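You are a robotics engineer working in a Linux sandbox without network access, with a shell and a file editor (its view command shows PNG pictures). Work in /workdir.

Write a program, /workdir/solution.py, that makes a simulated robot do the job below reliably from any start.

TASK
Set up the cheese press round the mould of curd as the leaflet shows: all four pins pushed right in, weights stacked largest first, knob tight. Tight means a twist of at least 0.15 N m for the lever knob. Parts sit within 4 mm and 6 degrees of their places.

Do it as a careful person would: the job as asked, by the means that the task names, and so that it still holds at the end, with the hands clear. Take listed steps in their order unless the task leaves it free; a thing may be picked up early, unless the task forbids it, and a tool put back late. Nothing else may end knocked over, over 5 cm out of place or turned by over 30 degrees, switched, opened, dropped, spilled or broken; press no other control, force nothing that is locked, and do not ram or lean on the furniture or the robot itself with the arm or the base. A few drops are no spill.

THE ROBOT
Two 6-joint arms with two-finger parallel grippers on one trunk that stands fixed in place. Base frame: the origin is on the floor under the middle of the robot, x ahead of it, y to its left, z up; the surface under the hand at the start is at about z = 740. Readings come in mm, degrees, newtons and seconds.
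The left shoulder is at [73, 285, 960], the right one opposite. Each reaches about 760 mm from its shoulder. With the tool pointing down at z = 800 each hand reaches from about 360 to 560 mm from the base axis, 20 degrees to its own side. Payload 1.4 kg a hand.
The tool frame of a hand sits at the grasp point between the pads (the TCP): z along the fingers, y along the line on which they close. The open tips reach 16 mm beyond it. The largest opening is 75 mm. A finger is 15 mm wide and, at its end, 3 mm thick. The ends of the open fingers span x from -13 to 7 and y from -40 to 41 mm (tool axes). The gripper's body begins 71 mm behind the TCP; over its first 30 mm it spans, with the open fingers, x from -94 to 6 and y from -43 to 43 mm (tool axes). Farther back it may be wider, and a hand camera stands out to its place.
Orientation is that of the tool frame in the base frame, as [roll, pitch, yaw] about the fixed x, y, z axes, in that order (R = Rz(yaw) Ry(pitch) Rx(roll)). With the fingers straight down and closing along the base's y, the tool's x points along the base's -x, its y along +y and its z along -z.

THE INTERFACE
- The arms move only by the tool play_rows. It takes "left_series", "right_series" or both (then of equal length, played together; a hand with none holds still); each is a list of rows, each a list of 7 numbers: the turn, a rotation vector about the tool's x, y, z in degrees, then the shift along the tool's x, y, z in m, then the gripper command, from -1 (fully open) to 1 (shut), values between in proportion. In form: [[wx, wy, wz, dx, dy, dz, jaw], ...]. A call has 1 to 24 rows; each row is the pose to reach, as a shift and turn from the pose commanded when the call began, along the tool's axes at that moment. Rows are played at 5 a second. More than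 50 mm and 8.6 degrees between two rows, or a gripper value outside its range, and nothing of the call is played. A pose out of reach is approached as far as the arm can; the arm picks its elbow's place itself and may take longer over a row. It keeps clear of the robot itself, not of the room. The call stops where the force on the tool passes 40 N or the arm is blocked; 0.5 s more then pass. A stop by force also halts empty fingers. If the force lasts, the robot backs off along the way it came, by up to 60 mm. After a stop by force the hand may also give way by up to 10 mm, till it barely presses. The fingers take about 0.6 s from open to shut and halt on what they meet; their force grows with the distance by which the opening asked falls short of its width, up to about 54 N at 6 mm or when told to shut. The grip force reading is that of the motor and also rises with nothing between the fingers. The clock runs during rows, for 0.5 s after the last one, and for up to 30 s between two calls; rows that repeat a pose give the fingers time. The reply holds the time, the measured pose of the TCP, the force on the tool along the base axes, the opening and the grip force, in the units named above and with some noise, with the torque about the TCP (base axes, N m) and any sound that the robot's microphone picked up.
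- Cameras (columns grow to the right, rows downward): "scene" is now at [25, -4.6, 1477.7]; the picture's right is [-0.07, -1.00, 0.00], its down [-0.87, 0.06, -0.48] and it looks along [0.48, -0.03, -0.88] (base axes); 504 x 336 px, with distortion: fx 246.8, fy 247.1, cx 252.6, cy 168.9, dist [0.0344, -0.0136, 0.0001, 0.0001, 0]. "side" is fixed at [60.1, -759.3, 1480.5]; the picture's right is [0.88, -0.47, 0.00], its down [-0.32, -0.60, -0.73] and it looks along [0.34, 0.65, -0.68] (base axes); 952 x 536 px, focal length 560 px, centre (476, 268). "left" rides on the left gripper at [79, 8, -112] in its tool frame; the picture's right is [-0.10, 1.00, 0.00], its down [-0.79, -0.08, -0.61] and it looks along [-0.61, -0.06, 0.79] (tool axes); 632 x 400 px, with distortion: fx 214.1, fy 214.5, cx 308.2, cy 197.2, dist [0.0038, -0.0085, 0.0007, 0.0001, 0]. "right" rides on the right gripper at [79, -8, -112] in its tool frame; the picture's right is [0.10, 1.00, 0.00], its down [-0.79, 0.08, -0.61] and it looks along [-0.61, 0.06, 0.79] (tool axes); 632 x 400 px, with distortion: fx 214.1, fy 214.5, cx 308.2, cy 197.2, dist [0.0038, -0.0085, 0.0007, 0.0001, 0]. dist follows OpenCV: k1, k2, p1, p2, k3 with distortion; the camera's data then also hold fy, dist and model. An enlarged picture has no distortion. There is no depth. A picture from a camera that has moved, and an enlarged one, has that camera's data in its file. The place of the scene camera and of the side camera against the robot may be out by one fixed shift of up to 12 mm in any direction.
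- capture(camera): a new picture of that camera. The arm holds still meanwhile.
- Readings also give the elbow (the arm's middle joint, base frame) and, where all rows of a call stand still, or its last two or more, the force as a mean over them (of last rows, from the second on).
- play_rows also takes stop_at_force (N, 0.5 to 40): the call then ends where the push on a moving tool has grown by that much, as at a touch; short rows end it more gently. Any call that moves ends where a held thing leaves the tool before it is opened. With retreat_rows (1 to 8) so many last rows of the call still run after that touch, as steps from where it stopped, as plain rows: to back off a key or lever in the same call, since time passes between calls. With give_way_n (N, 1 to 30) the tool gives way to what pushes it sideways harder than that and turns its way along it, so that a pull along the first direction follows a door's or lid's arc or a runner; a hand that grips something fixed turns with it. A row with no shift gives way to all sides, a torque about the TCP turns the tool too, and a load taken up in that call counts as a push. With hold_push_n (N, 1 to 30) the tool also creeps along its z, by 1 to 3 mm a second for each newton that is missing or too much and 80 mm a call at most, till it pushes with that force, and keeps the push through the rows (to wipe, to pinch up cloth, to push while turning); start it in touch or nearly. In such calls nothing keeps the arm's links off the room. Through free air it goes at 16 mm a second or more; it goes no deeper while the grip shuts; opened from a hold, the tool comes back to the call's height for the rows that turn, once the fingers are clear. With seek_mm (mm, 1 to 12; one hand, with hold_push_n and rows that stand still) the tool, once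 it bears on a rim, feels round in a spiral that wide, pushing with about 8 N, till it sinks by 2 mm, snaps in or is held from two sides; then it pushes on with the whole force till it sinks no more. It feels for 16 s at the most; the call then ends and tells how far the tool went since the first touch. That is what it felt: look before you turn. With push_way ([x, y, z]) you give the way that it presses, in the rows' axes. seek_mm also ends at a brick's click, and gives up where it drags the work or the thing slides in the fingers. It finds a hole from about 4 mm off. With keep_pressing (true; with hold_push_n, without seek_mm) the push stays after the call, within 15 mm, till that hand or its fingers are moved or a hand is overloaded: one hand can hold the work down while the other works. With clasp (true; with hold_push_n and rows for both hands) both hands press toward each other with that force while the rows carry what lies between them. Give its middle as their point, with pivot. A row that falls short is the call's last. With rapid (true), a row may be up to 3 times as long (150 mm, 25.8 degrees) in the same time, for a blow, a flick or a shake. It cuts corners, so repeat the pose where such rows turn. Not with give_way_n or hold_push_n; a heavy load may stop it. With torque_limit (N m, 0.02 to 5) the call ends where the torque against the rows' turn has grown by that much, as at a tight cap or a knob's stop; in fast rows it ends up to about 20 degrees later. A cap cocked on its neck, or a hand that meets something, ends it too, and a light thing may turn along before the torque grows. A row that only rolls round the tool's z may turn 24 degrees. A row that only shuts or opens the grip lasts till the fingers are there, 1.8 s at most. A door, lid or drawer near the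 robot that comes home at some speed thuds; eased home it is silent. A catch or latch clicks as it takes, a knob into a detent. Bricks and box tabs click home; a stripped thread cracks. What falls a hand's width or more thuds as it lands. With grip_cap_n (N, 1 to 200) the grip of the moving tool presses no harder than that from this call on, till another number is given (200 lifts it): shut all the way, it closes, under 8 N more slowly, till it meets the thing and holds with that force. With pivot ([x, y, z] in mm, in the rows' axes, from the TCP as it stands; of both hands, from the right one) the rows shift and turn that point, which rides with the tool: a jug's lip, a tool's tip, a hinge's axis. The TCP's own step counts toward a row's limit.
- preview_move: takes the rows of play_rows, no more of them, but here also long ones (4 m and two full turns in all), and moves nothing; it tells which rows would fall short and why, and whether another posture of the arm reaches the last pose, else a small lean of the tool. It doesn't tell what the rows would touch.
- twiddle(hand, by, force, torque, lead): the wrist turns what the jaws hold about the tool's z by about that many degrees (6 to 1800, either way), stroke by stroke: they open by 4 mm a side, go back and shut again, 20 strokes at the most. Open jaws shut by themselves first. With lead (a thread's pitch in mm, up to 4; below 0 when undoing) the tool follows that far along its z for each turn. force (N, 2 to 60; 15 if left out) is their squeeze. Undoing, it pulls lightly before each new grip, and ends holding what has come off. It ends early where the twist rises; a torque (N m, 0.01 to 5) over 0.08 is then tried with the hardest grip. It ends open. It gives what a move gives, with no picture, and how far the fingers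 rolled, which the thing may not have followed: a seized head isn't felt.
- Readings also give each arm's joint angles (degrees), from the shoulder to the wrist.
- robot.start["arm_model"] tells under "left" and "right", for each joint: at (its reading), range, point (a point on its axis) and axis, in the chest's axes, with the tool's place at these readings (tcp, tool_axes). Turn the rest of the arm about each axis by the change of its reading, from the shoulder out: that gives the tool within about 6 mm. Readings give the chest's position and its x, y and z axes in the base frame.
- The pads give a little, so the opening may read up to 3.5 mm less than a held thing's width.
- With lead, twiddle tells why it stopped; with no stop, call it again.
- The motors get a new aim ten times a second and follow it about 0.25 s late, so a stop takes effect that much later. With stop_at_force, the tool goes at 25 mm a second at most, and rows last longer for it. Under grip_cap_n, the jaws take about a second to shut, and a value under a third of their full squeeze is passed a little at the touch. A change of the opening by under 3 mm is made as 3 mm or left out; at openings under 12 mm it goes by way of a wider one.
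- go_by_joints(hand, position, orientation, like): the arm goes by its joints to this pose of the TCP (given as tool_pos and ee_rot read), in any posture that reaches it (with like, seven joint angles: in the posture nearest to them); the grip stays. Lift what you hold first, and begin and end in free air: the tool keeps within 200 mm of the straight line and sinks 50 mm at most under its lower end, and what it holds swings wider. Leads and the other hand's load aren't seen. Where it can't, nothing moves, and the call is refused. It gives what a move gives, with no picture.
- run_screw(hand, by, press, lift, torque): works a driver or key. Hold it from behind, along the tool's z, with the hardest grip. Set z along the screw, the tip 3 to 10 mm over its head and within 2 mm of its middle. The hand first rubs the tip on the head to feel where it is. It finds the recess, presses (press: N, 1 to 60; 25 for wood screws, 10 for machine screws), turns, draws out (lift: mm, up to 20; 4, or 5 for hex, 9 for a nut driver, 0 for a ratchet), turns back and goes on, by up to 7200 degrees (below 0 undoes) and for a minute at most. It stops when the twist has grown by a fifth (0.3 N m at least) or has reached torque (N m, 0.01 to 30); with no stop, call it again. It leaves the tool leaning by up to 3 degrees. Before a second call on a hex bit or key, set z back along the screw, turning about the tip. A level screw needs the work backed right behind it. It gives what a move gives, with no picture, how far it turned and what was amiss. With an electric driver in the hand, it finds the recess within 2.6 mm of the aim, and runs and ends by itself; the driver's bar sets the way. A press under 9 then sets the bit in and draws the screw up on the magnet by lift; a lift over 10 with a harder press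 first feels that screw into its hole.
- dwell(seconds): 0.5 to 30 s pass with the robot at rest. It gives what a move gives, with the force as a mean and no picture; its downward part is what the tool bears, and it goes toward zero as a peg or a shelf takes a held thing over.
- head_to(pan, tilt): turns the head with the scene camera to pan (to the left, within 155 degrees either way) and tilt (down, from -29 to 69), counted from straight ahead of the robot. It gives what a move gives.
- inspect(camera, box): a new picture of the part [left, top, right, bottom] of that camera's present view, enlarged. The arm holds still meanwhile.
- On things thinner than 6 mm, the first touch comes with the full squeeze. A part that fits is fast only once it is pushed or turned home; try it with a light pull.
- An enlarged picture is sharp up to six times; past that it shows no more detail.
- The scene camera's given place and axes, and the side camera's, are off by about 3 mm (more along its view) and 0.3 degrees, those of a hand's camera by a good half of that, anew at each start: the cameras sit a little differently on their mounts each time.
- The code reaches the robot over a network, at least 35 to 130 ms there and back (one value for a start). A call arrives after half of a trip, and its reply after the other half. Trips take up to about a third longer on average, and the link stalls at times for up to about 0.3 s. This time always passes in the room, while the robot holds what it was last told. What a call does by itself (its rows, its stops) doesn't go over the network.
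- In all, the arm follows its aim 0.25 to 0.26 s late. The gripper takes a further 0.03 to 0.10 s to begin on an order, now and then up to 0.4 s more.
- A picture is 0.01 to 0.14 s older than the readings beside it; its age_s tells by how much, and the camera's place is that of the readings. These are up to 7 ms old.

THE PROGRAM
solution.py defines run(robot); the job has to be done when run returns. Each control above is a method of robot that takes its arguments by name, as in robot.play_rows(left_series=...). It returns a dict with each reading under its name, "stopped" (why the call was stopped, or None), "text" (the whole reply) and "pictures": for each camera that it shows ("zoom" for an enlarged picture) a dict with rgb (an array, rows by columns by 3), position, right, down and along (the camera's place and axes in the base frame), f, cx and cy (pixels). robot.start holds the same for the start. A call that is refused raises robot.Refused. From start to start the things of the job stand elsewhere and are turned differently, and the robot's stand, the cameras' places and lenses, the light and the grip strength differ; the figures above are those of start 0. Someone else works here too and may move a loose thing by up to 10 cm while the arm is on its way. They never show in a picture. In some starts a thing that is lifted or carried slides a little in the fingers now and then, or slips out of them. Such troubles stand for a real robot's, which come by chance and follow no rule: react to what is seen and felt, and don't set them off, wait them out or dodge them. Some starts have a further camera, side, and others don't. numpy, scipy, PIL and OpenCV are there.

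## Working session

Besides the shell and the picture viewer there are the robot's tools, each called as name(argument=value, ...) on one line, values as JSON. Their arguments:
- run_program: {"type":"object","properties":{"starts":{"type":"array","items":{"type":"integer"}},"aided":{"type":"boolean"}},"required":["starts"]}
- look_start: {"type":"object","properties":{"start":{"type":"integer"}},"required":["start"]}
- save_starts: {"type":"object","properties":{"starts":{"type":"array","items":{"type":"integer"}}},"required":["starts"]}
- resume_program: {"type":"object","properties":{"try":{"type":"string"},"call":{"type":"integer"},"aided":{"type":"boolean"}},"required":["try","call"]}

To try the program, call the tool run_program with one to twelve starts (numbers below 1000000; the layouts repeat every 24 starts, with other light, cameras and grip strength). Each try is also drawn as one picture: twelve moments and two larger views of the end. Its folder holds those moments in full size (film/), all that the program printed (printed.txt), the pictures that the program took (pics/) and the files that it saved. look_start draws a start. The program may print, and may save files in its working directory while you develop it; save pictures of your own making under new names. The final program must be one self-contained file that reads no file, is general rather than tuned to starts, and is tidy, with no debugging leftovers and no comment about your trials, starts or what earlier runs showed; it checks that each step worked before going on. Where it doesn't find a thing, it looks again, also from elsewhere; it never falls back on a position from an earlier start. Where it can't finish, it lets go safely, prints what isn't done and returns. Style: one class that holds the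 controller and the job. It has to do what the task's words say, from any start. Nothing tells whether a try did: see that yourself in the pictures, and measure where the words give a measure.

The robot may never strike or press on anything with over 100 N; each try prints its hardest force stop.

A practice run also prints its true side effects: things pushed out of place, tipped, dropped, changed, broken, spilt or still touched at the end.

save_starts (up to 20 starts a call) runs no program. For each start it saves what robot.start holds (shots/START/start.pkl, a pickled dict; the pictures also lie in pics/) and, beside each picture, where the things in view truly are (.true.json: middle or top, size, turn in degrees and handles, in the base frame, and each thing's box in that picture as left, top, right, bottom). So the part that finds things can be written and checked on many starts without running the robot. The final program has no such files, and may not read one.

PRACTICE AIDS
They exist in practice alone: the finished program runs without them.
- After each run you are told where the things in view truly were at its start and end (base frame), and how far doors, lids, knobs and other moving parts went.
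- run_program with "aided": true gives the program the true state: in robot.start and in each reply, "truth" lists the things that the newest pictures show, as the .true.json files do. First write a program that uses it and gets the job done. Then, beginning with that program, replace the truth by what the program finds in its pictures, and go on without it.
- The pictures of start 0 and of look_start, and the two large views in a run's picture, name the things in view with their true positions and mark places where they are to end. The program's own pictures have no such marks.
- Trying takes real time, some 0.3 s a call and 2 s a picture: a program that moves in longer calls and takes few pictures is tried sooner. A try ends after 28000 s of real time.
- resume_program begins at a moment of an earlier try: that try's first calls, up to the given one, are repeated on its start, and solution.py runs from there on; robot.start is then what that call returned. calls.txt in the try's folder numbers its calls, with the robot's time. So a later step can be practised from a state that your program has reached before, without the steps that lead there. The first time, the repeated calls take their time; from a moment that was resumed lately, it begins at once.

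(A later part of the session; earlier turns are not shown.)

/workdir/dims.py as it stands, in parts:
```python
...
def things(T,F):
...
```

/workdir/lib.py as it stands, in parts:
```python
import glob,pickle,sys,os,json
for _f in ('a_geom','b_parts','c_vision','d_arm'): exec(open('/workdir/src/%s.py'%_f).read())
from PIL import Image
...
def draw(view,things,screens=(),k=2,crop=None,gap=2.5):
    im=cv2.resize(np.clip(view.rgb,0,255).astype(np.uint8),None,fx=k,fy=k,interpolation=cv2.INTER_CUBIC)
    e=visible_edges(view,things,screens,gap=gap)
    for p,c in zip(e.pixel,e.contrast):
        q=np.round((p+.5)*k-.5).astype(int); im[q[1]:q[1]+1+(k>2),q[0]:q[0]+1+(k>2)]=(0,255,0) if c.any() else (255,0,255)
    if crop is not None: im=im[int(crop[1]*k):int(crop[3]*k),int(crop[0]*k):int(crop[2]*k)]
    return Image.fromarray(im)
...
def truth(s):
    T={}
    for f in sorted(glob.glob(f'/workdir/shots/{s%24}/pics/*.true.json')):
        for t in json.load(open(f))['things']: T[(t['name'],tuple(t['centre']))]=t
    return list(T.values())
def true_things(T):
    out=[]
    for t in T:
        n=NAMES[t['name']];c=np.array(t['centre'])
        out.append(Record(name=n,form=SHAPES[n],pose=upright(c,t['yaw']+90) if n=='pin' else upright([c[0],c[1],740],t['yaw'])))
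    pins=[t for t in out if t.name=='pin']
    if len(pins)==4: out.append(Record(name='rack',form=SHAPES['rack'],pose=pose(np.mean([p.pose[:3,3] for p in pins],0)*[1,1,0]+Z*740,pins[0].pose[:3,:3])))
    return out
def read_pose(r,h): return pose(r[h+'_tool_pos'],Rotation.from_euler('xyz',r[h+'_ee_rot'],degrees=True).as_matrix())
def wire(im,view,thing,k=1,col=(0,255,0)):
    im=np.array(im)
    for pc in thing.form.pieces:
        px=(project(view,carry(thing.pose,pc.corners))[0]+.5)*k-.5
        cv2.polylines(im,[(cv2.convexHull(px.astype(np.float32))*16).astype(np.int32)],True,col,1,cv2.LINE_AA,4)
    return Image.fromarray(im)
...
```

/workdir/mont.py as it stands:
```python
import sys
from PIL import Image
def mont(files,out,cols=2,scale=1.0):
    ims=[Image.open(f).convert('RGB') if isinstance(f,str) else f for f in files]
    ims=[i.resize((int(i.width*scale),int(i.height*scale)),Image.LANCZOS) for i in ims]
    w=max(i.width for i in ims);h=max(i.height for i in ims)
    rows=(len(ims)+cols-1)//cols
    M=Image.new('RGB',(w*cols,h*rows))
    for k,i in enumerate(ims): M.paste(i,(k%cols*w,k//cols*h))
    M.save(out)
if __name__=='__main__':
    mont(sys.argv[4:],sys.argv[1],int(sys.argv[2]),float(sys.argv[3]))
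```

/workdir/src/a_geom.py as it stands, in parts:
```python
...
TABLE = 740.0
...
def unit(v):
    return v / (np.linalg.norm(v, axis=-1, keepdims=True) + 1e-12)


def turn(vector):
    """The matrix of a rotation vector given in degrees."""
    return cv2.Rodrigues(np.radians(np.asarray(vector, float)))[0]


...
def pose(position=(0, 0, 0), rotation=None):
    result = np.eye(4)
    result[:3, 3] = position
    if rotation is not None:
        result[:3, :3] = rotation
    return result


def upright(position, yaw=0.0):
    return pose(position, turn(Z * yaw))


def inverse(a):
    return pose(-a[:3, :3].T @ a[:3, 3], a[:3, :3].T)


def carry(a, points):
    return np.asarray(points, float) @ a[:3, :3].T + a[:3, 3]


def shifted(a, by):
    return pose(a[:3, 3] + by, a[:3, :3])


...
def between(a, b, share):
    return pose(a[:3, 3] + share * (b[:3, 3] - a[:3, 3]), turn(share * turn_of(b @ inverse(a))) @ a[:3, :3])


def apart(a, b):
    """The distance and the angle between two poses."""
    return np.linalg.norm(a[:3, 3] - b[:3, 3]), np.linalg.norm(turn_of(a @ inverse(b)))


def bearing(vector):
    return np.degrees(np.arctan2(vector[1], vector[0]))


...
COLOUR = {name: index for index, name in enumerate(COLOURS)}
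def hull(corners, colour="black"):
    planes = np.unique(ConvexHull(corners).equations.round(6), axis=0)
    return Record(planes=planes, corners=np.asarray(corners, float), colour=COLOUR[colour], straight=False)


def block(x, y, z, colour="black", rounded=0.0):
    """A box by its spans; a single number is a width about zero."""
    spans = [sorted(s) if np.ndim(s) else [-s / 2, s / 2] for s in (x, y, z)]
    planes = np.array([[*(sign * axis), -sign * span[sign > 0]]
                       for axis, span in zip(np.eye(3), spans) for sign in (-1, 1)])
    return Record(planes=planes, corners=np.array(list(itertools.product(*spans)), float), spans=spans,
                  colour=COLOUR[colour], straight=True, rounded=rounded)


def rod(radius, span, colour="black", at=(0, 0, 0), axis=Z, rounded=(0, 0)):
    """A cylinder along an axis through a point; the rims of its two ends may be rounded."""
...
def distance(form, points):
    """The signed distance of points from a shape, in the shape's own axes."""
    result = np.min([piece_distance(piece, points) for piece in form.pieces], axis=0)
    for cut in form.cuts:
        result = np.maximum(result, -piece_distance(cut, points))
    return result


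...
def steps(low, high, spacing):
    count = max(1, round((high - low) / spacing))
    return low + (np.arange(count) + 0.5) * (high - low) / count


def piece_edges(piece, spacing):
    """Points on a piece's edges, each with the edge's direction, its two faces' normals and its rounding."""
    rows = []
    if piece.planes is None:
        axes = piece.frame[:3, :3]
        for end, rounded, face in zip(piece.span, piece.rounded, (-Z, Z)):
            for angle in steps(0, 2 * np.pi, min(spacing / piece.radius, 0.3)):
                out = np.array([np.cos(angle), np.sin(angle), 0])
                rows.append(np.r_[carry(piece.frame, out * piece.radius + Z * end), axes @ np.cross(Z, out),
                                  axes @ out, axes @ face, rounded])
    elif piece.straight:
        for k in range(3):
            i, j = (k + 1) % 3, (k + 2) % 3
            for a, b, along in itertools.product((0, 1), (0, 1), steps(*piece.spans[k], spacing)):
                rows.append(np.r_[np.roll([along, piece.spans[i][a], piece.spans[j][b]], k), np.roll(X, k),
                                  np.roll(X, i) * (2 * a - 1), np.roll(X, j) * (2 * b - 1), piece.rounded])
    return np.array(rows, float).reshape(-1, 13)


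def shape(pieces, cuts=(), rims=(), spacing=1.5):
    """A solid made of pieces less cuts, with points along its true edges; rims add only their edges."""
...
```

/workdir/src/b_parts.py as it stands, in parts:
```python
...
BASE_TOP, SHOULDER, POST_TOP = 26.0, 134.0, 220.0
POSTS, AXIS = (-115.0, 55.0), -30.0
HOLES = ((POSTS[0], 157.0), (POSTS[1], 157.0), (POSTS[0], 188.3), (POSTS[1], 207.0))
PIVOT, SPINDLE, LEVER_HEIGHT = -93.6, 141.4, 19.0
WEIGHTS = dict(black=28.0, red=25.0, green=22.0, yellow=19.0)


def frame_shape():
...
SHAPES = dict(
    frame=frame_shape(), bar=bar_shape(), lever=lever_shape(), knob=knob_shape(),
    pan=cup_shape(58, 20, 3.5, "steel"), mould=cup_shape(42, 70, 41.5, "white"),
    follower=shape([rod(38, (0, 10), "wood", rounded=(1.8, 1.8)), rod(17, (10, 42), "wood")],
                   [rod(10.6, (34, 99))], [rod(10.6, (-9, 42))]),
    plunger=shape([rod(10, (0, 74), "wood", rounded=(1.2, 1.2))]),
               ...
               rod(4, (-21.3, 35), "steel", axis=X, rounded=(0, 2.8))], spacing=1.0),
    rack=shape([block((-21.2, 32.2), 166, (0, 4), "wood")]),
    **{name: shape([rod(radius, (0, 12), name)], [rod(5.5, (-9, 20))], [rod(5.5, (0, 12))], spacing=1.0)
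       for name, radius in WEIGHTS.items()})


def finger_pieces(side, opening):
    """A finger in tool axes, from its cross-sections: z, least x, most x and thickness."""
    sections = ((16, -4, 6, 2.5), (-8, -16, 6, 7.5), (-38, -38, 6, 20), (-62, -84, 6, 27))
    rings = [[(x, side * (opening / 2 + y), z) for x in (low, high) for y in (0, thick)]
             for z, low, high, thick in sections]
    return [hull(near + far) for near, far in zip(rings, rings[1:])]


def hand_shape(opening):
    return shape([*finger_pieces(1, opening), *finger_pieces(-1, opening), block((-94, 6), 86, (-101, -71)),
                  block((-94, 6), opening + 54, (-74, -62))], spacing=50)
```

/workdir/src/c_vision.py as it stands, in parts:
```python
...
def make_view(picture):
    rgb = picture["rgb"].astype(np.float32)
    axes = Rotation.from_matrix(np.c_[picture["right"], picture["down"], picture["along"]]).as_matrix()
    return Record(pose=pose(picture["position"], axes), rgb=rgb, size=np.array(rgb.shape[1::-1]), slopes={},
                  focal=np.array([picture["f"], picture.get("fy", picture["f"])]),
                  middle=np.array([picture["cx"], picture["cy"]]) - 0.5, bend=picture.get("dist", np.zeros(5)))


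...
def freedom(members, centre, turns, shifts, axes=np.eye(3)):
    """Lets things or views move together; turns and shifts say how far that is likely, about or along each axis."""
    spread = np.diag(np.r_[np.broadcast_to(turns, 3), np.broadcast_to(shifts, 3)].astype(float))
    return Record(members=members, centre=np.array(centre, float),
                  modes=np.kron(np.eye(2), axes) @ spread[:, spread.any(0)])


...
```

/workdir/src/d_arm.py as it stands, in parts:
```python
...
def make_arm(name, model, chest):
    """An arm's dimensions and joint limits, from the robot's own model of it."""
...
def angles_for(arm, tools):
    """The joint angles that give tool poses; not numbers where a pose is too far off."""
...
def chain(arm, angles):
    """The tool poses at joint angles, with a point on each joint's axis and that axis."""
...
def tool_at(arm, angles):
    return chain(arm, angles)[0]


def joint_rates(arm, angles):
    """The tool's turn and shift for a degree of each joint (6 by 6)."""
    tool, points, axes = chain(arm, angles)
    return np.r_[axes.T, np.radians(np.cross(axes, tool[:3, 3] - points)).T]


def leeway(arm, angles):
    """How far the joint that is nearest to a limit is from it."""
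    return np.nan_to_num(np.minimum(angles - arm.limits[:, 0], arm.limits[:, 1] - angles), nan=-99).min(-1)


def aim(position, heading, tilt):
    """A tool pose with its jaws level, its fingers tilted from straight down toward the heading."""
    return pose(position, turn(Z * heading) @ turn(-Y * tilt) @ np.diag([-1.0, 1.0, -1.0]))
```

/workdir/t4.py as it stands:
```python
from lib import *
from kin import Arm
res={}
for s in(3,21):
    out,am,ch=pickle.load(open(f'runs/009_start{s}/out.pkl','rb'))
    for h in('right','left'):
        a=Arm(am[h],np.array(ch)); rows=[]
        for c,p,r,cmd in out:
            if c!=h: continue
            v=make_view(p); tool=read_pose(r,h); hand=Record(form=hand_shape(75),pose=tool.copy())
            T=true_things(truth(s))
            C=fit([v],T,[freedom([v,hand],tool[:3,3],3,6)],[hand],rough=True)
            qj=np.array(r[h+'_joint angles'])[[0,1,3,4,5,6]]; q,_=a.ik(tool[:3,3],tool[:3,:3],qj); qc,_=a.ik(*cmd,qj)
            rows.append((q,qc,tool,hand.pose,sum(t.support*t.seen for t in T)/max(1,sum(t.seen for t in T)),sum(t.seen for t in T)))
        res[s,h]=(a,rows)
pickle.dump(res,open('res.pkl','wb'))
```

View /workdir/v/a.png

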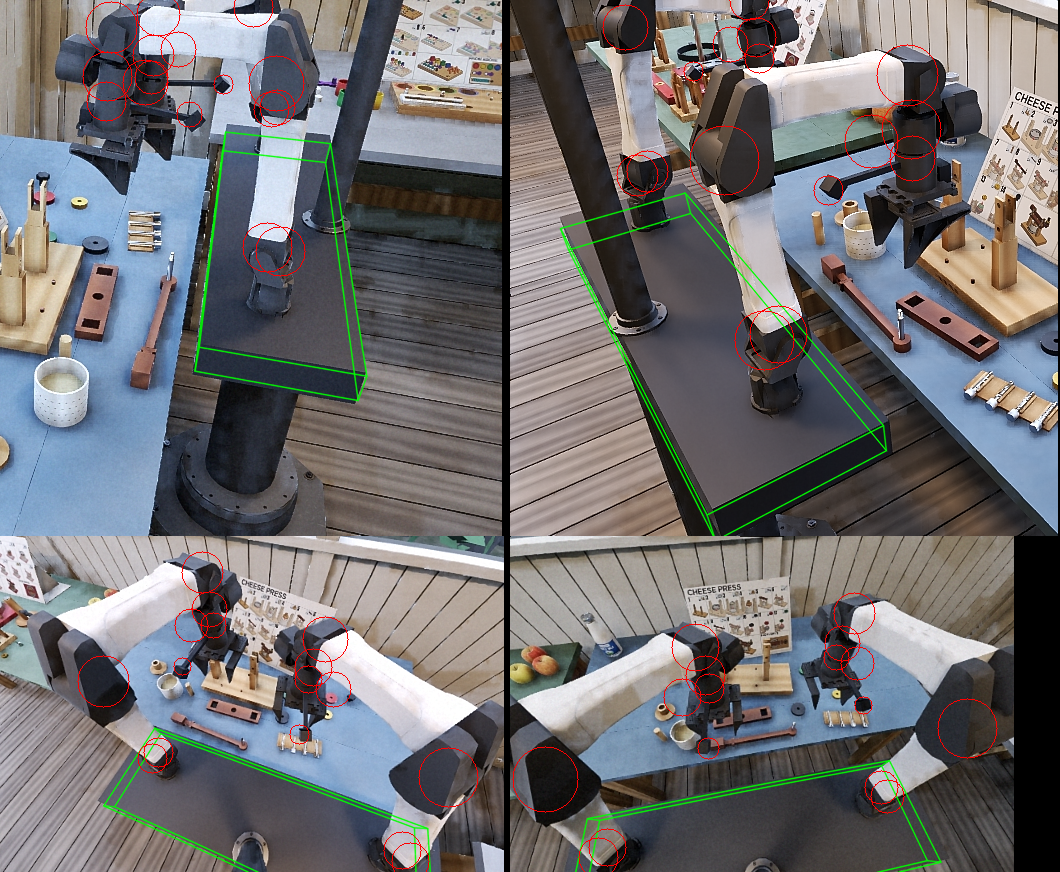

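```bash
cd /workdir && python - <<'E'
import pickle
from lib import *
z=pickle.load(open('runs/005_start0/zoom.pkl','rb')); print([k for k in z if 'pan' in k or 'pin' in k or 'knob' in k])
ims=[]
for s,k in((0,'side:whey pan'),(15,'side:whey pan'),(1,'side:lever knob'),(15,'side:steel pin')):
    z=pickle.load(open(f'runs/005_start{s}/zoom.pkl','rb'))
    kk=[q for q in z if q.startswith(k)][0]; p=z[kk]
    v=make_view(p); ims.append(Image.fromarray(p['rgb']).crop((176,0,776,536)))
mont(ims,'v/a.png',4,0.75)
print({t['name']:t['size'] for t in truth(0)})
E
```

```text
['side:whey pan', 'side:steel pin', 'side:lever knob', 'scene:whey pan', 'scene:steel pin', 'scene:lever knob']
{'press frame': [320.0, 150.0, 220.0], 'whey pan': [116.0, 116.0, 20.0], 'cheese mould': [84.0, 84.0, 70.0], 'follower disc': [76.0, 76.0, 42.0], 'guide bar': [220.0, 50.0, 18.0], 'plunger rod': [20.0, 20.0, 74.0], 'press lever': [315.0, 32.0, 82.0], 'steel pin': [16.0, 16.0, 70.0], 'black weight': [56.0, 56.0, 12.0], 'red weight': [50.0, 50.0, 12.0], 'green weight': [44.0, 44.0, 12.0], 'yellow weight': [38.0, 38.0, 12.0], 'lever knob': [34.0, 31.0, 29.0]}
```

View /workdir/v/a.png

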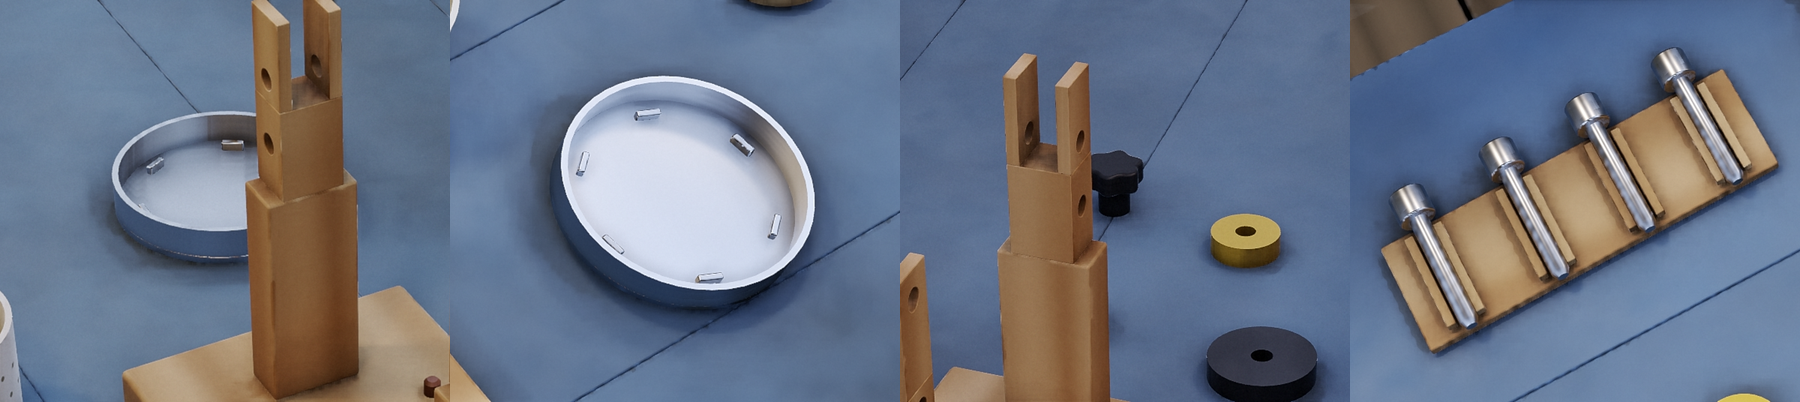

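```bash
cd /workdir && python - <<'E'
s=open('src/b_parts.py').read()
s=s.replace('''WEIGHTS = dict(black=28.0, red=25.0, green=22.0, yellow=19.0)
''','''WEIGHTS = dict(black=28.0, red=25.0, green=22.0, yellow=19.0)
FINGER = np.array([(-62, -84, 27), (-38, -38, 20), (-8, -16, 7.5), (16, -4, 2.5)])  # z, least x and thickness
''')
i=s.index('def finger_pieces')
s=s[:i]+'''def hand_shape(opening):
    """The fingers and the gripper's body in tool axes."""
    pieces = [block((-94, 6), 86, (-101, -71)), block((-94, 6), opening + 54, (-74, -62))]
    for side in (-1, 1):
        rings = [[(x, side * (opening / 2 + y), z) for x in (low, 6) for y in (0, thick)] for z, low, thick in FINGER]
        pieces += [hull(near + far) for near, far in zip(rings, rings[1:])]
    return shape(pieces, spacing=50)
'''
s=s.replace('''    rack=shape([block((-21.2, 32.2), 166, (0, 4), "wood")]),
''','''    rack=shape([block((-21.2, 32.2), 166, (0, 4), "wood")]),
    leaflet=shape([hull(list(itertools.chain(*[[(x, y, z) for y in (-212, 212)]
                                               for x, z in ((0, 0), (150, 0), (143, 266))])), "white"),
                   block((0, 1), 420, (0, 1), "white")], spacing=6.0),
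    robot=shape([block((-95, 168), 856, (780, 848)), rod(45, (840, 1500), at=(-45, 0, 0)),
                 *[rod(50, (840, 1010), at=(60, y, 0)) for y in (-300, 300)]], spacing=500),
''')
open('src/b_parts.py','w').write(s)
E
cat > src/e_plan.py <<'E'


# ------------------------------------------------------------------------------------------- planning

PAD = np.array([1.0, 0.0, 12.0])  # the point of the tool that is put on the line where the pads meet a part
HOVER, CARRY_LOW = 40.0, 10.0
ROUND = ("pan", "mould", "follower", "plunger", "knob", *WEIGHTS)
PIN_ALONG_Y = turn(Z * 90)


def hand_spheres(arm, opening):
    """Spheres (centre and radius) that cover a hand, its wrist and its camera, with more room the farther back."""
    rows = [(x, y, -86, 18) for x in (-77, -55, -33, -11) for y in (-26, 0, 26)]
    rows += [(-44, 0, -125, 33), (-44, 0, -166, 38), (87, 8 * arm.side, -122, 20)]
    rows += [(x, x * arm.side / 11, -120, 8) for x in (0, 20, 40, 60)]
    for z in (14.7, 11.5, 8, 4, 0, -5, -11, -18, -27, -38, -50, -62):
        low, radius = np.interp(z, FINGER[:, 0], FINGER[:, 1]), np.interp(z, FINGER[:, 0], FINGER[:, 2]) / 2
        rows += [(x, side * (opening / 2 + radius), z, radius)
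                 for x in np.linspace(low + radius, 6 - radius, 4) for side in (-1, 1)]
    rows = np.array(rows, float)
    rows[:, 3] += 0.04 * (16 - rows[:, 2])
    return rows


def part_spheres(form, place):
    """Points that outline a part at a pose, as spheres without size."""
    points = np.vstack(form.edges[:, :3])
    _, first = np.unique(np.round(points / max(form.radius / 8, 6)), axis=0, return_index=True)
    return np.c_[carry(place, points[first]), np.zeros(len(first))]


def gaps_between(things, centres, radii, reach=30.0):
    """The least gap between each set of spheres and the things, up to reach."""
    radii = np.broadcast_to(radii, centres.shape[:-1])
    gaps = np.full(radii.shape, reach)
    low, high = centres.min((0, 1)) - radii.max() - reach, centres.max((0, 1)) + radii.max() + reach
    for thing in things:
        form, middle = thing.form, carry(thing.pose, thing.form.centre)
        if np.linalg.norm(middle - np.clip(middle, low, high)) < form.radius:
            local = carry(inverse(thing.pose), centres)
            near = (np.abs(local - form.centre) - (form.high - form.centre)).max(-1) < reach + radii
            if near.any():
                gaps[near] = np.minimum(gaps[near], distance(form, local[near]) - radii[near])
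    return gaps.min(-1)


def room_for(arm, angles, spheres, things):
    """The least gap that an arm keeps from the things, the table and its own upper arm, at each set of angles."""
    tools, joints, axes = chain(arm, angles)
    centres = np.einsum("nij,mj->nmi", tools[:, :3, :3], spheres[:, :3]) + tools[:, None, :3, 3]
    upper = joints[:, 2:3] - joints[:, 1:2]
    along = np.clip(((centres - joints[:, 1:2]) * upper).sum(-1, keepdims=True) / arm.links[1] ** 2, 0, 1)
    own = (np.linalg.norm(centres - joints[:, 1:2] - along * upper, axis=-1) - spheres[:, 3] - 50).min(-1)
    forearm = [joints[:, 2] + share * (joints[:, 3] - joints[:, 2]) for share in (0.4, 0.7, 1.0)]
    centres = np.concatenate([centres, np.stack([*forearm, joints[:, 4] + 55 * axes[:, 4]], 1)], 1)
    radii = np.r_[spheres[:, 3], 50, 50, 50, 46]
    return np.min([own, (centres[..., 2] - TABLE - radii).min(-1), gaps_between(things, centres, radii)], 0)


def strain(arm, angles):
    """A cost for postures near joint limits, a straight elbow or a folded wrist; endless beyond them."""
    spare, angles = leeway(arm, angles), np.nan_to_num(angles)
    return np.where(spare < 5, np.inf, 8 / np.maximum(spare - 3, 1) + (np.maximum(55 - angles[..., 2], 0) / 22) ** 2
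                    + (angles[..., 4] / 55) ** 4)


def rate(arm, tools, ways, lengths, opening, things, load=None):
    """The cost of each tool pose for a hand that backs straight away from it, against its way, by the lengths."""
    tools = np.repeat(tools[:, None], len(lengths), 1)
    tools[..., :3, 3] -= np.reshape(ways, (-1, 1, 3)) * np.array(lengths, float)[:, None]
    angles = angles_for(arm, tools)
    cost = strain(arm, angles).max(1)
    for k in range(len(lengths)):
        fine = np.flatnonzero(cost < np.inf)
        if len(fine):
            _, first, same = np.unique(angles[fine, k].round(1), axis=0, return_index=True, return_inverse=True)
            room = room_for(arm, angles[fine[first], k], hand_spheres(arm, opening), things)[same.ravel()]
            cost[fine] += np.where(room < 1, np.inf, (2.0 if k else 1.0) / np.maximum(room, 1))
    return cost


def grasps_of(part):
    """The ways to take a part as it lies: tool poses in its axes, with the widths, the opening and their costs."""
    kind, around, tilts = part.kind, range(0, 360, 15), range(-20, 51, 5)
    if kind in ("pan", "mould"):
        radius, heights = (56.5, (8, 11)) if kind == "pan" else (40.5, (50,))
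        spots = [(turn(Z * heading) @ Y * radius * side + Z * height, heading, 3, (height - heights[0]) / 4)
                 for heading in around for side in (-1, 1) for height in heights]
        opening = 30
    elif kind in ("bar", "lever"):
        width, tilts = 50 if kind == "bar" else 16, range(-45, 51, 5)
        spots = [((x, 0, height), heading, width, abs(x) / 25 + height / 8)
                 for x in (-30, -15, 0, 15, 30) for heading in (0, 180) for height in (4, 8)]
        opening = width + 22
    elif kind == "frame":
        spots = [((x, 0, height), heading, 42 if heading % 180 == 0 else 24, (x < 0) * 3 + (heading % 180 == 0))
                 for x in POSTS for height in (85, 115) for heading in (90, 270, 0, 180)]
        spots += [((x, 0, 190), heading, 30, (x < 0) * 3 + 1.5) for x in POSTS for heading in (0, 180)]
        opening, tilts = 70, range(0, 81, 10)
    elif kind == "pin":
        head = carry(part.pose, (-30, 0, 0))
        spots, opening = [(np.r_[head[:2], TABLE + 2.5], bearing(part.pose[:, 0]) + k, 16, 0) for k in (0, 180)], 32
    else:
        width, height = dict(follower=(34, 24), plunger=(20, 55), knob=(32, 15)).get(kind) or (2 * WEIGHTS[kind], 2.5)
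        spots, opening = [((0, 0, height), heading, width, 0) for heading in around], min(width + 22, 75)
    rows = [(aim(np.add(low, Z * (4 * np.cos(np.radians(tilt)) + 5 * abs(np.sin(np.radians(tilt))))), heading, tilt)
             @ pose(-PAD), width, cost + (0 if kind == "frame" else ((tilt - 20) / 35) ** 2))
            for low, heading, width, cost in spots for tilt in tilts]
    tools, widths, costs = map(np.array, zip(*rows))
    return Record(tools=inverse(part.pose) @ tools if kind == "pin" else tools, widths=widths, costs=costs,
                  opening=opening)


def seat(goals, way=-Z, depth=0.0):
    """A place for a part: the poses that will do, the way in, and how far before its end the part meets a rim."""
    return Record(goals=np.array(goals), way=np.array(way, float), depth=depth)


def alike(kind, place):
    """The poses of a part that look the same as this one."""
    period = 15 if kind in ROUND else 180 if kind == "bar" else 360
    return [place @ upright((0, 0, 0), yaw) for yaw in range(0, 360, period)]


def best_carry(arms, part, target, things, penalty=None):
    """The cheapest arm and grasp that take a part from where it lies to a seat, or None."""
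    grasps, best = grasps_of(part), None
    others = [thing for thing in things if thing is not part]
    for arm in arms:
        picks = part.pose @ grasps.tools
        ways = picks[:, :3, 2] if part.kind == "frame" else np.tile(-Z, (len(picks), 1))
        cost = grasps.costs + rate(arm, picks, ways, (0, 15, HOVER + 15), grasps.opening, [*others, part])
        fine = np.flatnonzero(cost < np.inf)
        if not len(fine):
            continue
        places = (target.goals[:, None] @ grasps.tools[fine]).reshape(-1, 4, 4)
        outs = places[:, :3, 2] if part.kind == "frame" else target.way
        lengths = (0, target.depth / 2 + 10, target.depth + 25)
        total = rate(arm, places, outs, lengths, grasps.widths.max() + 12, others) + np.tile(cost[fine], len(target.goals))
        if penalty:
            total[total < np.inf] += penalty(arm, places[total < np.inf])
        goal, grasp = divmod(total.argmin(), len(fine))
        if total.min() < (best.cost if best else np.inf):
            best = Record(arm=arm, cost=total.min(), grasp=grasps.tools[fine[grasp]], way=ways[fine[grasp]],
                          width=grasps.widths[fine[grasp]], opening=grasps.opening, goal=target.goals[goal])
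    return best


def seat_of(name, parts):
    """Where the leaflet puts a part."""
    frame, lever = parts["frame"].pose, parts["lever"].pose
    if name.startswith("pin"):
        x, z = HOLES[int(name[3:])]
        face = -25 if z < 170 else -15
        return seat([frame @ pose((x, face + 21.3, z), PIN_ALONG_Y)], frame[:3, 1], 56.3)
    if name in WEIGHTS or name == "knob":
        height = LEVER_HEIGHT + 12 * [*WEIGHTS, "knob"].index(name)
        return seat(alike(name, lever @ pose((SPINDLE, 0, height))), -lever[:3, 2], 82 - height)
    parent, offset, depth = dict(
        pan=("frame", (AXIS, 0, BASE_TOP), 9), mould=("pan", (0, 0, 3.5), 5), follower=("mould", (0, 0, 41.5), 28.5),
        bar=("frame", (AXIS, 0, SHOULDER), POST_TOP - SHOULDER), plunger=("frame", (AXIS, 0, 105), 47),
        lever=("frame", (POSTS[0] - PIVOT, 0, 179), POST_TOP - 179))[name]
    return seat(alike(name, parts[parent].pose @ pose(offset)), -Z, depth)


def resting(kind, position, yaw):
    """The pose in which a part is laid on the table."""
    place = upright((*position[:2], TABLE), yaw)
    return place @ pose(Z * 6.4, turn(Y * 4.3)) if kind == "pin" else place


def line(arm, start, end, step=12.0):
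    """Joint angles that take the tool straight from one pose to another."""
    length, angle = apart(start, end)
    count = int(max(length / step, angle * 3 / step)) + 1
    return angles_for(arm, np.array([between(start, end, k / count) for k in range(1, count + 1)]))


def spread_out(arm, corners, step):
    """Joint angles along straight lines through corners, with the tool moving by about step from one to the next."""
    dense = np.vstack([np.linspace(a, b, 30, endpoint=False) for a, b in zip(corners, corners[1:])] + [corners[-1]])
    marks = tool_at(arm, dense)[:, :3] @ np.array([(0, 0, 0, 1), (0, 0, -250, 1), (200, 0, 0, 1)]).T
    gone = np.r_[0, np.cumsum(np.linalg.norm(np.diff(marks, axis=0), axis=1).max(1) + 1e-6)]
    stops = np.linspace(0, gone[-1], int(gone[-1] / step) + 2)
    return np.array([np.interp(stops, gone, column) for column in dense.T]).T, stops


def route(arm, start, goal, spheres, things, level=None):
    """Corners of a free way between two postures, or None; level is a direction of the tool to keep upward."""
    rng, ends = np.random.default_rng(0), np.array([start, goal])
    tools, tight = tool_at(arm, ends), room_for(arm, ends, spheres, things)

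    def raised(tool, height):
        inward = (arm.base - tool[:3, 3]) * (1, 1, 0) * rng.uniform(-0.1, 0.45) * min(height / 80, 1)
        moved = shifted(tool, Z * height + inward + rng.normal(size=3) * (1, 1, 0) * height * 0.2)
        return angles_for(arm, moved) + rng.normal(size=6) * height / 50 * (level is None)

    options = [[start, goal]]
    for _ in range(400):
        top = max(tools[:, 2, 3].min(), rng.uniform(800, 1120))
        vias = [raised(tool, max(top - tool[2, 3], 10)) for tool in tools]
        middle = tool_at(arm, start + rng.uniform(0.2, 0.8) * (goal - start))
        vias = [vias, vias[:1], vias[1:], [raised(middle, max(top - middle[2, 3], 10))]][rng.integers(4)]
        if leeway(arm, np.array(vias)).min() > 3:
            options.append([start, *vias, goal])
    options.sort(key=lambda corners: np.linalg.norm(np.diff(corners, axis=0) * (2, 2, 2, 1, 1, 0.5), axis=1).sum())
    for margin in (22, 10):
        for corners in options:
            path, gone = spread_out(arm, corners, 20)
            need = np.min([margin + 0 * gone, tight[0] - 1 + 0.15 * gone, tight[1] - 1 + 0.15 * (gone[-1] - gone)], 0)
            if level is not None and (tool_at(arm, path)[:, 2, :3] @ level).min() < np.cos(np.radians(15)):
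                continue
            if (room_for(arm, path, spheres, things) >= need).all():
                return corners
    return None
E
sed -i "s/for _f in ('a_geom','b_parts','c_vision','d_arm')/for _f in ('a_geom','b_parts','c_vision','d_arm','e_plan')/; s/Record(name=n,form=SHAPES\[n\]/Record(name=n,kind=n,form=SHAPES[n]/; s/Record(name='rack',form/Record(name='rack',kind='rack',form/" lib.py
cat > t11.py <<'E'
from lib import *
import time
st=pickle.load(open('shots/0/start.pkl','rb'))
arms=[make_arm(h,st['arm_model'][h],np.array(st['chest position'])) for h in('left','right')]
ORDER=['pan','mould','follower','bar','pin0','pin1','plunger','lever','pin2','pin3',*WEIGHTS,'knob']
def tilt(T): return np.degrees(np.arctan2(-T[2,0],-T[2,2]))
# cost of placing alone, from an ideal pick spot, for frame positions
for fy in (-100,-50,0,60,120,180,240):
  for fx in (380,420,460):
    parts={n:Record(kind=n[:3] if n[:3]=='pin' else n,form=SHAPES[n[:3] if n[:3]=='pin' else n],pose=resting(n[:3] if n[:3]=='pin' else n,(0,0),0)) for n in ORDER+['frame']}
    parts['frame'].pose=upright((fx,fy,740),-90); things=[parts['frame'],Record(form=SHAPES['robot'],pose=pose())]; out=[]
    for n in ORDER:
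        t=seat_of(n,parts); g=grasps_of(parts[n]); s=''
        for a in arms:
            P=(t.goals[:,None]@g.tools).reshape(-1,4,4)
            c=rate(a,P,t.way,(0,t.depth/2+10,t.depth+25),g.widths.max()+12,things)+np.tile(g.costs,len(t.goals))
            s+='%3.1f/%-3d'%(min(c.min(),9.9),round(tilt(P[c.argmin()]))) if c.min()<np.inf else '  --   '
        parts[n].pose=t.goals[0]; things.append(parts[n])
        if n not in('red','green','yellow','follower'): out.append(s)
    print('%4d %3d'%(fy,fx),'|'.join(out))
E
time python t11.py
```

```text
-100 380 0.5/30 0.6/20 |0.5/25 0.5/25 |1.9/35 1.4/25 |0.6/29 0.6/29 |1.4/44 0.6/24 |0.6/30 0.5/25 |1.4/40 1.3/30 |1.0/34 1.0/34 |2.3/49 0.7/29 |3.9/50 0.7/30 |  --   0.6/30 
-100 420 0.5/30 0.5/30 |0.5/25 0.5/25 |3.1/40 1.6/30 |0.6/29 0.6/29 |1.7/49 0.6/24 |0.7/35 0.5/25 |1.8/45 1.5/30 |0.9/34 1.0/34 |2.5/54 0.6/29 |  --   0.7/30 |  --   0.6/30 
-100 460 0.5/30 0.5/30 |0.5/30 0.5/25 |  --   2.6/35 |0.6/29 0.6/29 |2.0/54 0.6/29 |0.8/40 0.6/30 |2.7/50 2.0/40 |0.9/34 0.9/34 |3.3/54 0.6/29 |  --   0.7/30 |  --   0.6/30 
 -50 380 0.5/30 0.5/30 |0.5/25 0.5/25 |1.4/30 1.3/30 |0.6/29 0.7/29 |0.8/29 0.6/29 |0.6/30 0.5/25 |1.3/35 1.3/30 |0.9/34 1.0/34 |1.1/39 0.7/29 |1.3/50 0.6/30 |1.4/50 0.6/30 
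 -50 420 0.5/30 0.5/30 |0.5/25 0.5/25 |2.1/35 1.8/30 |0.6/29 0.7/29 |0.9/34 0.6/29 |0.6/30 0.6/30 |1.6/40 1.5/35 |0.9/34 1.0/34 |1.3/44 0.7/29 |2.1/50 0.6/30 |2.7/50 0.6/30 
 -50 460 0.5/30 0.5/30 |0.5/25 0.5/25 |3.9/40 3.2/40 |0.6/29 0.7/34 |1.1/39 0.6/29 |0.6/35 0.6/30 |2.2/50 2.0/45 |0.9/34 1.1/39 |1.5/49 0.6/29 |  --   0.7/30 |  --   0.7/35 
   0 380 0.5/30 0.5/30 |0.5/25 0.5/25 |1.3/30 1.5/30 |0.6/24 0.8/34 |0.7/29 0.6/29 |0.5/25 0.6/30 |1.3/30 1.3/35 |0.9/34 1.3/39 |0.8/29 0.7/29 |0.9/45 0.6/30 |1.0/45 0.6/30 
   0 420 0.5/30 0.5/30 |0.5/25 0.5/25 |1.7/30 2.3/35 |0.6/29 0.9/39 |0.7/29 0.6/29 |0.6/30 0.6/30 |1.5/35 1.6/40 |0.9/34 1.4/44 |0.9/34 0.7/29 |1.2/50 0.6/30 |1.2/50 0.6/30 
   0 460 0.5/30 0.5/30 |0.5/25 0.5/25 |3.0/35 4.4/40 |0.6/29 1.1/44 |0.7/34 0.6/29 |0.6/30 0.7/35 |2.0/45 2.2/50 |0.8/34 1.7/49 |0.9/39 0.7/29 |1.7/50 0.7/35 |1.8/50 0.7/35 
  60 380 0.6/20 0.5/30 |0.5/25 0.5/25 |1.4/25 2.2/35 |0.6/24 2.1/49 |0.6/29 0.6/29 |0.5/25 0.6/35 |1.4/30 1.4/40 |0.9/34 2.8/54 |0.8/29 0.8/29 |0.7/40 0.6/30 |0.8/40 0.6/30 
  60 420 0.6/30 0.5/30 |0.5/25 0.5/25 |1.6/30 3.9/40 |0.6/24 2.3/54 |0.6/29 0.6/29 |0.5/25 0.8/40 |1.6/30 1.8/45 |0.9/34 3.4/54 |0.7/29 0.7/29 |0.9/40 0.6/30 |0.9/45 0.7/35 
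  60 460 0.5/30 0.6/30 |0.5/25 0.6/35 |2.5/35   --   |0.6/29 3.1/54 |0.6/29 0.6/29 |0.6/30 1.0/45 |2.0/40 2.8/50 |0.8/34 6.3/54 |0.7/29 0.8/29 |1.1/45 0.7/35 |1.1/50 0.7/35 
 120 380 0.6/20 0.5/30 |0.5/25 0.6/30 |1.5/25 5.1/40 |1.1/19   --   |0.6/29 0.7/29 |0.5/25 0.9/40 |1.5/30 1.8/50 |1.1/29   --   |0.7/29 0.8/29 |0.6/30 0.6/30 |0.7/35 0.7/35 
 120 420 0.6/20 0.6/30 |0.5/25 0.6/35 |1.8/30   --   |0.6/24   --   |0.6/29 0.7/29 |0.5/25 1.2/50 |1.8/30 2.6/50 |0.9/34   --   |0.7/29 0.9/34 |0.7/35 0.7/35 |0.7/35 0.7/35 
 120 460 0.6/25 0.8/35 |0.5/25 0.8/40 |3.0/35   --   |0.6/24   --   |0.6/29 0.7/34 |0.5/25 1.5/50 |2.3/40 7.4/50 |0.9/34   --   |0.7/29 1.0/39 |0.8/40 0.8/40 |0.9/40 0.9/40 
 180 380 0.6/20 0.8/40 |0.5/25 0.9/40 |2.0/25   --   |  --     --   |0.6/24 0.9/34 |0.5/25 2.1/50 |1.9/25 3.2/50 |  --     --   |0.7/29 1.4/44 |0.6/30 0.7/35 |0.6/30 0.8/40 
 180 420 0.6/25 1.0/45 |0.5/25 1.1/45 |3.0/30   --   |0.7/24   --   |0.6/29 1.1/39 |0.5/25 3.9/50 |2.6/30   --   |1.0/34   --   |0.7/29 1.6/49 |0.6/30 0.8/40 |0.7/35 0.9/45 
 180 460 0.6/25 1.2/50 |0.5/25 1.3/50 |  --     --   |0.6/24   --   |0.6/29 1.4/44 |0.5/25   --   |4.7/45   --   |0.9/34   --   |0.6/29 2.0/54 |0.7/35 1.0/45 |0.7/35 1.1/50 
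 240 380 0.7/25 1.5/50 |0.5/25 1.6/50 |3.7/10   --   |1.0/24   --   |0.6/24 2.5/54 |0.5/25   --   |3.4/20   --   |1.1/29   --   |0.7/29 4.4/54 |0.6/30 0.9/45 |0.6/30 1.0/45 
 240 420 0.6/25 2.0/50 |0.5/25 2.8/50 |  --     --   |0.6/24   --   |0.6/24 2.9/54 |0.5/25   --   |5.4/-20  --   |0.9/34   --   |0.6/29   --   |0.6/30 1.1/50 |0.6/30 1.2/50 
 240 460 0.6/25 3.9/50 |0.6/25   --   |  --     --   |0.6/24   --   |0.6/29 4.4/54 |0.5/25   --   |  --     --   |0.9/34   --   |0.6/29   --   |0.7/30 1.5/50 |0.7/35 1.8/50 
real	0m58.757s
user	1m2.702s
sys	0m1.260s
```

```bash
cd /workdir && grep -n -i -B2 -A22 "flex\|grav" t5.py t4.py | head -70; cat runs/010_start21/calls.txt | head -8; python - <<'E'
import pickle
log,a,q0=pickle.load(open('/workdir/runs/010_start21/log.pkl','rb'))
print(log[1][2]['text']); print(list(log[1][2])); print({k:v for k,v in log[1][3].items() if k!='rgb'})
E
```

```text
t5.py-8-        p,R,P,A=a.fk(q); J=np.r_[A.T,np.radians(np.cross(A,p-P).T)]
t5.py-9-        E.append(np.r_[turn_of(true@inverse(tool)),true[:3,3]-tool[:3,3]]);Js.append(J)
t5.py:10:        # gravity torque of point masses
t5.py-11-        ms=[(1.5,(P[1]+P[2])/2,1),(1.0,(P[2]+P[3])/2,2),(.5,P[4],3),(.9,P[5]+R[:,2]*30,5)]
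t5.py-12-        G.append([sum(m*9.81e-3*A[j]@np.cross(c-P[j],-Z) for m,c,k in ms if k>=j) for j in range(6)])
t5.py-13-        Sg.append(np.clip((qc-q)/[.3,1.4,1.1,1.1,.75,.7],-1,1)); Tl.append(np.kron(np.eye(2),R))
t5.py-14-    E=np.array(E);Js=np.array(Js);G=np.array(G);Sg=np.array(Sg);Tl=np.array(Tl)
t5.py-15-    w=np.array([5,5,5,1,1,1.])
t5.py-16-    def sol(name,*Bs):
t5.py-17-        B=np.concatenate(Bs,2); A=(B*w[:,None]).reshape(-1,B.shape[2]); x=np.linalg.solve(A.T@A+.05*np.eye(A.shape[1]),A.T@(E*w).ravel())
t5.py-18-        print('  ',name,'rms',(E-B@x).std(0),'\n       ',x)
t5.py-19-    I=np.tile(np.eye(6),(len(E),1,1))
t5.py:20:    sol('offs',Js); sol('offs+tool',Js,Tl); sol('offs+grav+tool',Js,(Js*G[:,None])[:,:,1:4],Tl[:,:,3:]); sol('offs+grav+play+tool',Js,(Js*G[:,None])[:,:,1:4],Js*Sg[:,None],Tl[:,:,3:])
1 2.1 s go_by_joints
2 5.0 s play_rows
3 7.2 s play_rows
4 8.2 s dwell
5 8.3 s capture
6 10.5 s play_rows
7 11.5 s dwell
8 11.6 s capture
time_s: 8.2
left_tool_pos: [131.0, 495.2, 1000.3]
left_ee_rot: [179.4, 0.5, -109.7]
left_force: [2.1, 3.2, 1.5]
left_mean force: [1.5, 3.46, 2.23]
left_moment: [0.04, 0.06, 0.04]
left_opening: 75.0
left_gripper_force: 0.0
left_joint angles: [-69.6, -4.8, 0.0, 104.5, 79.8, 90.6, 0.7]
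left_elbow: [58.9, 298.1, 1223.0]
right_tool_pos: [400.0, -161.1, 928.0]
right_ee_rot: [179.9, 34.7, -155.3]
right_force: [-5.6, -4.2, -2.2]
right_mean force: [-5.17, -3.38, -2.3]
right_moment: [-0.05, -0.11, 0.0]
right_opening: 75.0
right_gripper_force: 0.1
right_joint angles: [21.7, 1.2, 0.0, 119.5, 24.7, 88.3, -2.4]
right_elbow: [83.9, -291.1, 1224.1]
chest position: [0.0, 0.0, 960.2]
chest axes: [[1.0, 0.0, 0.0], [0.0, 1.0, 0.0], [0.0, 0.0, 1.0]]
head pan, tilt: [-10.0, 57.8]
['stopped', 'text', 'time_s', 'left_tool_pos', 'left_ee_rot', 'left_force', 'left_mean force', 'left_moment', 'left_opening', 'left_gripper_force', 'left_joint angles', 'left_elbow', 'right_tool_pos', 'right_ee_rot', 'right_force', 'right_mean force', 'right_moment', 'right_opening', 'right_gripper_force', 'right_joint angles', 'right_elbow', 'chest position', 'chest axes', 'head pan, tilt']
{'position': array([ 285.3, -223.2,  974.7]), 'right': array([-0.4882,  0.8709, -0.0554]), 'down': array([0.2397, 0.1949, 0.951 ]), 'along': array([ 0.8392,  0.4511, -0.3039]), 'f': 214.1, 'cx': 308.2, 'cy': 197.2, 'fy': 214.5, 'dist': array([ 0.0038, -0.0085,  0.0007,  0.0001,  0.    ]), 'model': 'radial', 'age_s': 0.1}
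```

```bash
cd /workdir && python t5.py 2>&1 | grep -A1 "play" | grep -v "^--"; cat > t12.py <<'E'
from lib import *
log,a,q0=pickle.load(open('runs/010_start21/log.pkl','rb'))
A=[];B=[]
for tag,q,r,p in log:
    qr=angles_for(a,read_pose(r,'right')); J=joint_rates(a,qr)
    tau=J[:3].T@np.array(r['right_moment'])+np.degrees(J[3:].T@np.array(r.get('right_mean force',r['right_force'])))/1000
    A.append(np.radians(q-qr));B.append(tau)
A=np.array(A);B=np.array(B)
for j in range(6):
    c=np.polyfit(A[:,j],B[:,j],1); print(j,c,np.degrees((B[:,j]-np.polyval(c,A[:,j])).std()/c[0]))
p=log[1][3]; v=make_view(p); hand=Record(form=hand_shape(75),pose=read_pose(log[1][2],'right'))
im=Image.fromarray(cv2.resize(p['rgb'],None,fx=3,fy=3,interpolation=cv2.INTER_CUBIC))
wire(im,v,hand,3).crop((500,400,1400,1000)).save('v/a.png')
E
python t12.py
```

```text
   offs+grav+play+tool rms [0.15 0.17 0.1  0.65 1.04 0.76] 
        [-0.03  0.49 -5.74  1.8   0.17 -0.03  0.03  1.02 -0.89 -0.25 -0.12 -0.05 -0.14 -0.15 -0.09 -5.66  0.47 -0.21]
   offs+grav+play+tool rms [0.24 0.11 0.14 0.65 0.92 0.8 ] 
        [ 0.41  0.63 -1.45  1.17  2.33  0.24  0.06  0.17  0.34 -0.21 -0.18 -0.08 -0.08 -0.02 -0.06 -2.91  2.   -0.14]
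   offs+grav+play+tool rms [0.16 0.2  0.12 0.64 0.52 0.9 ] 
        [-0.46 -0.74 -3.52  0.12 -1.32  0.12  0.14  0.69 -0.29 -0.19 -0.2  -0.1  -0.06 -0.09 -0.09 -1.65  1.04  0.83]
   offs+grav+play+tool rms [0.11 0.09 0.12 0.6  0.83 0.63] 
        [ 0.39  0.03 -1.29  0.39  1.19 -1.74  0.07  0.27  0.08 -0.21 -0.18 -0.08 -0.06 -0.1  -0.05 -2.35 -0.91  1.9 ]
0 [-44.94  -0.04] -0.16847436257747542
1 [27.87  0.23] 0.6242226986023066
2 [-97.56   0.22] -0.28439182609642355
3 [51.02  0.34] 0.586803575424339
4 [-14.86   0.  ] -0.27706552058720485
5 [-5.94 -0.01] -0.4216489402615179
```

View /workdir/v/a.png

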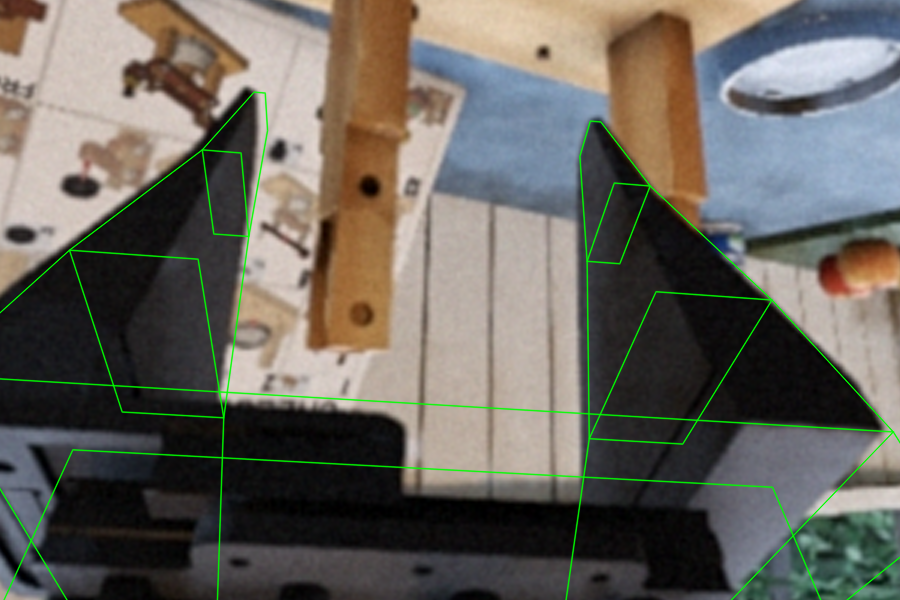

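```bash
cd /workdir && python - <<'E'
s=open('src/a_geom.py').read()
a=s.index('    elif piece.straight:\n        for k in range(3):'); b=s.index('    return np.array(rows, float).reshape(-1, 13)')
s=s[:a]+'''    else:
        touching = np.abs(piece.corners @ piece.planes[:, :3].T + piece.planes[:, 3]) < 1e-2
        for i, j in itertools.combinations(range(len(piece.planes)), 2):
            ends, faces = piece.corners[touching[:, i] & touching[:, j]], piece.planes[[i, j], :3]
            if len(ends) == 2 and faces[0] @ faces[1] < 0.8:
                way, length = unit(ends[1] - ends[0]), np.linalg.norm(ends[1] - ends[0])
                rows += [np.r_[ends[0] + along * way, way, *faces, piece.rounded] for along in steps(0, length, spacing)]
'''+s[b:]
s=s.replace('''colour=COLOUR[colour], straight=False)''','''colour=COLOUR[colour], straight=False, rounded=0)''')
s=s.replace(''', float), spans=spans,
                  colour''',''', float),
                  colour''')
open('src/a_geom.py','w').write(s)
s=open('src/b_parts.py').read()
s=s.replace('def hand_shape(opening):','def hand_shape(opening, spacing=50.0):').replace('return shape(pieces, spacing=50)','return shape(pieces, spacing=spacing)')
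s=s.replace('''    leaflet=shape([hull(list(itertools.chain(*[[(x, y, z) for y in (-212, 212)]
                                               for x, z in ((0, 0), (150, 0), (143, 266))])), "white"),
                   block((0, 1), 420, (0, 1), "white")], spacing=6.0),''','''    leaflet=shape([hull([(x, y, z) for y in (-210, 210) for x, z in ((0, 0), (140, 0), (140, 263))], "white")], spacing=6.0),''')
open('src/b_parts.py','w').write(s)
E
cat > t13.py <<'E'
from lib import *
out=[];ims=[]
form=hand_shape(75,1.0); form.edges=form.edges[form.edges[:,2]>-30]
for s in range(24):
    d=pickle.load(open(f'shots/{s}/start.pkl','rb'))
    for h in('left','right'):
        v=make_view(d['pictures'][h]); T=read_pose(d,h); hand=Record(form=form,pose=T.copy())
        C=fit([v],[hand],[freedom([hand],T[:3,3],0,2)],rough=True,widths=(4,2.5))
        out.append([*(inverse(T)@hand.pose)[:3,3],hand.support,*(2*np.sqrt(np.diag(C)))])
        if s<3: ims.append(draw(v,[hand],k=3,crop=(210,150,420,260)))
out=np.array(out); print(out[::2].mean(0),out[::2].std(0)); print(out[1::2].mean(0),out[1::2].std(0)); print(out[:8])
mont(ims,'v/a.png',2)
E
python t13.py
```

```text
[-1.92  0.23  1.59  0.56  0.22  0.1   0.58] [1.59 1.22 1.38 0.04 0.01 0.   0.04]
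[-1.6  -0.51  2.08  0.58  0.21  0.1   0.56] [1.45 1.59 1.1  0.04 0.01 0.   0.03]
[[-1.73  0.22  4.28  0.56  0.26  0.11  0.7 ]
 [-1.25 -0.52  2.03  0.6   0.2   0.1   0.55]
 [-3.49  0.45  1.99  0.57  0.23  0.11  0.65]
 [-0.6  -2.15  2.69  0.57  0.21  0.1   0.56]
 [ 0.48 -0.82 -0.24  0.6   0.19  0.1   0.53]
 [-1.85 -0.28  2.44  0.6   0.21  0.1   0.55]
 [-2.4  -1.35  2.41  0.56  0.2   0.1   0.56]
 [ 0.09 -2.65  3.22  0.55  0.2   0.1   0.56]]
```

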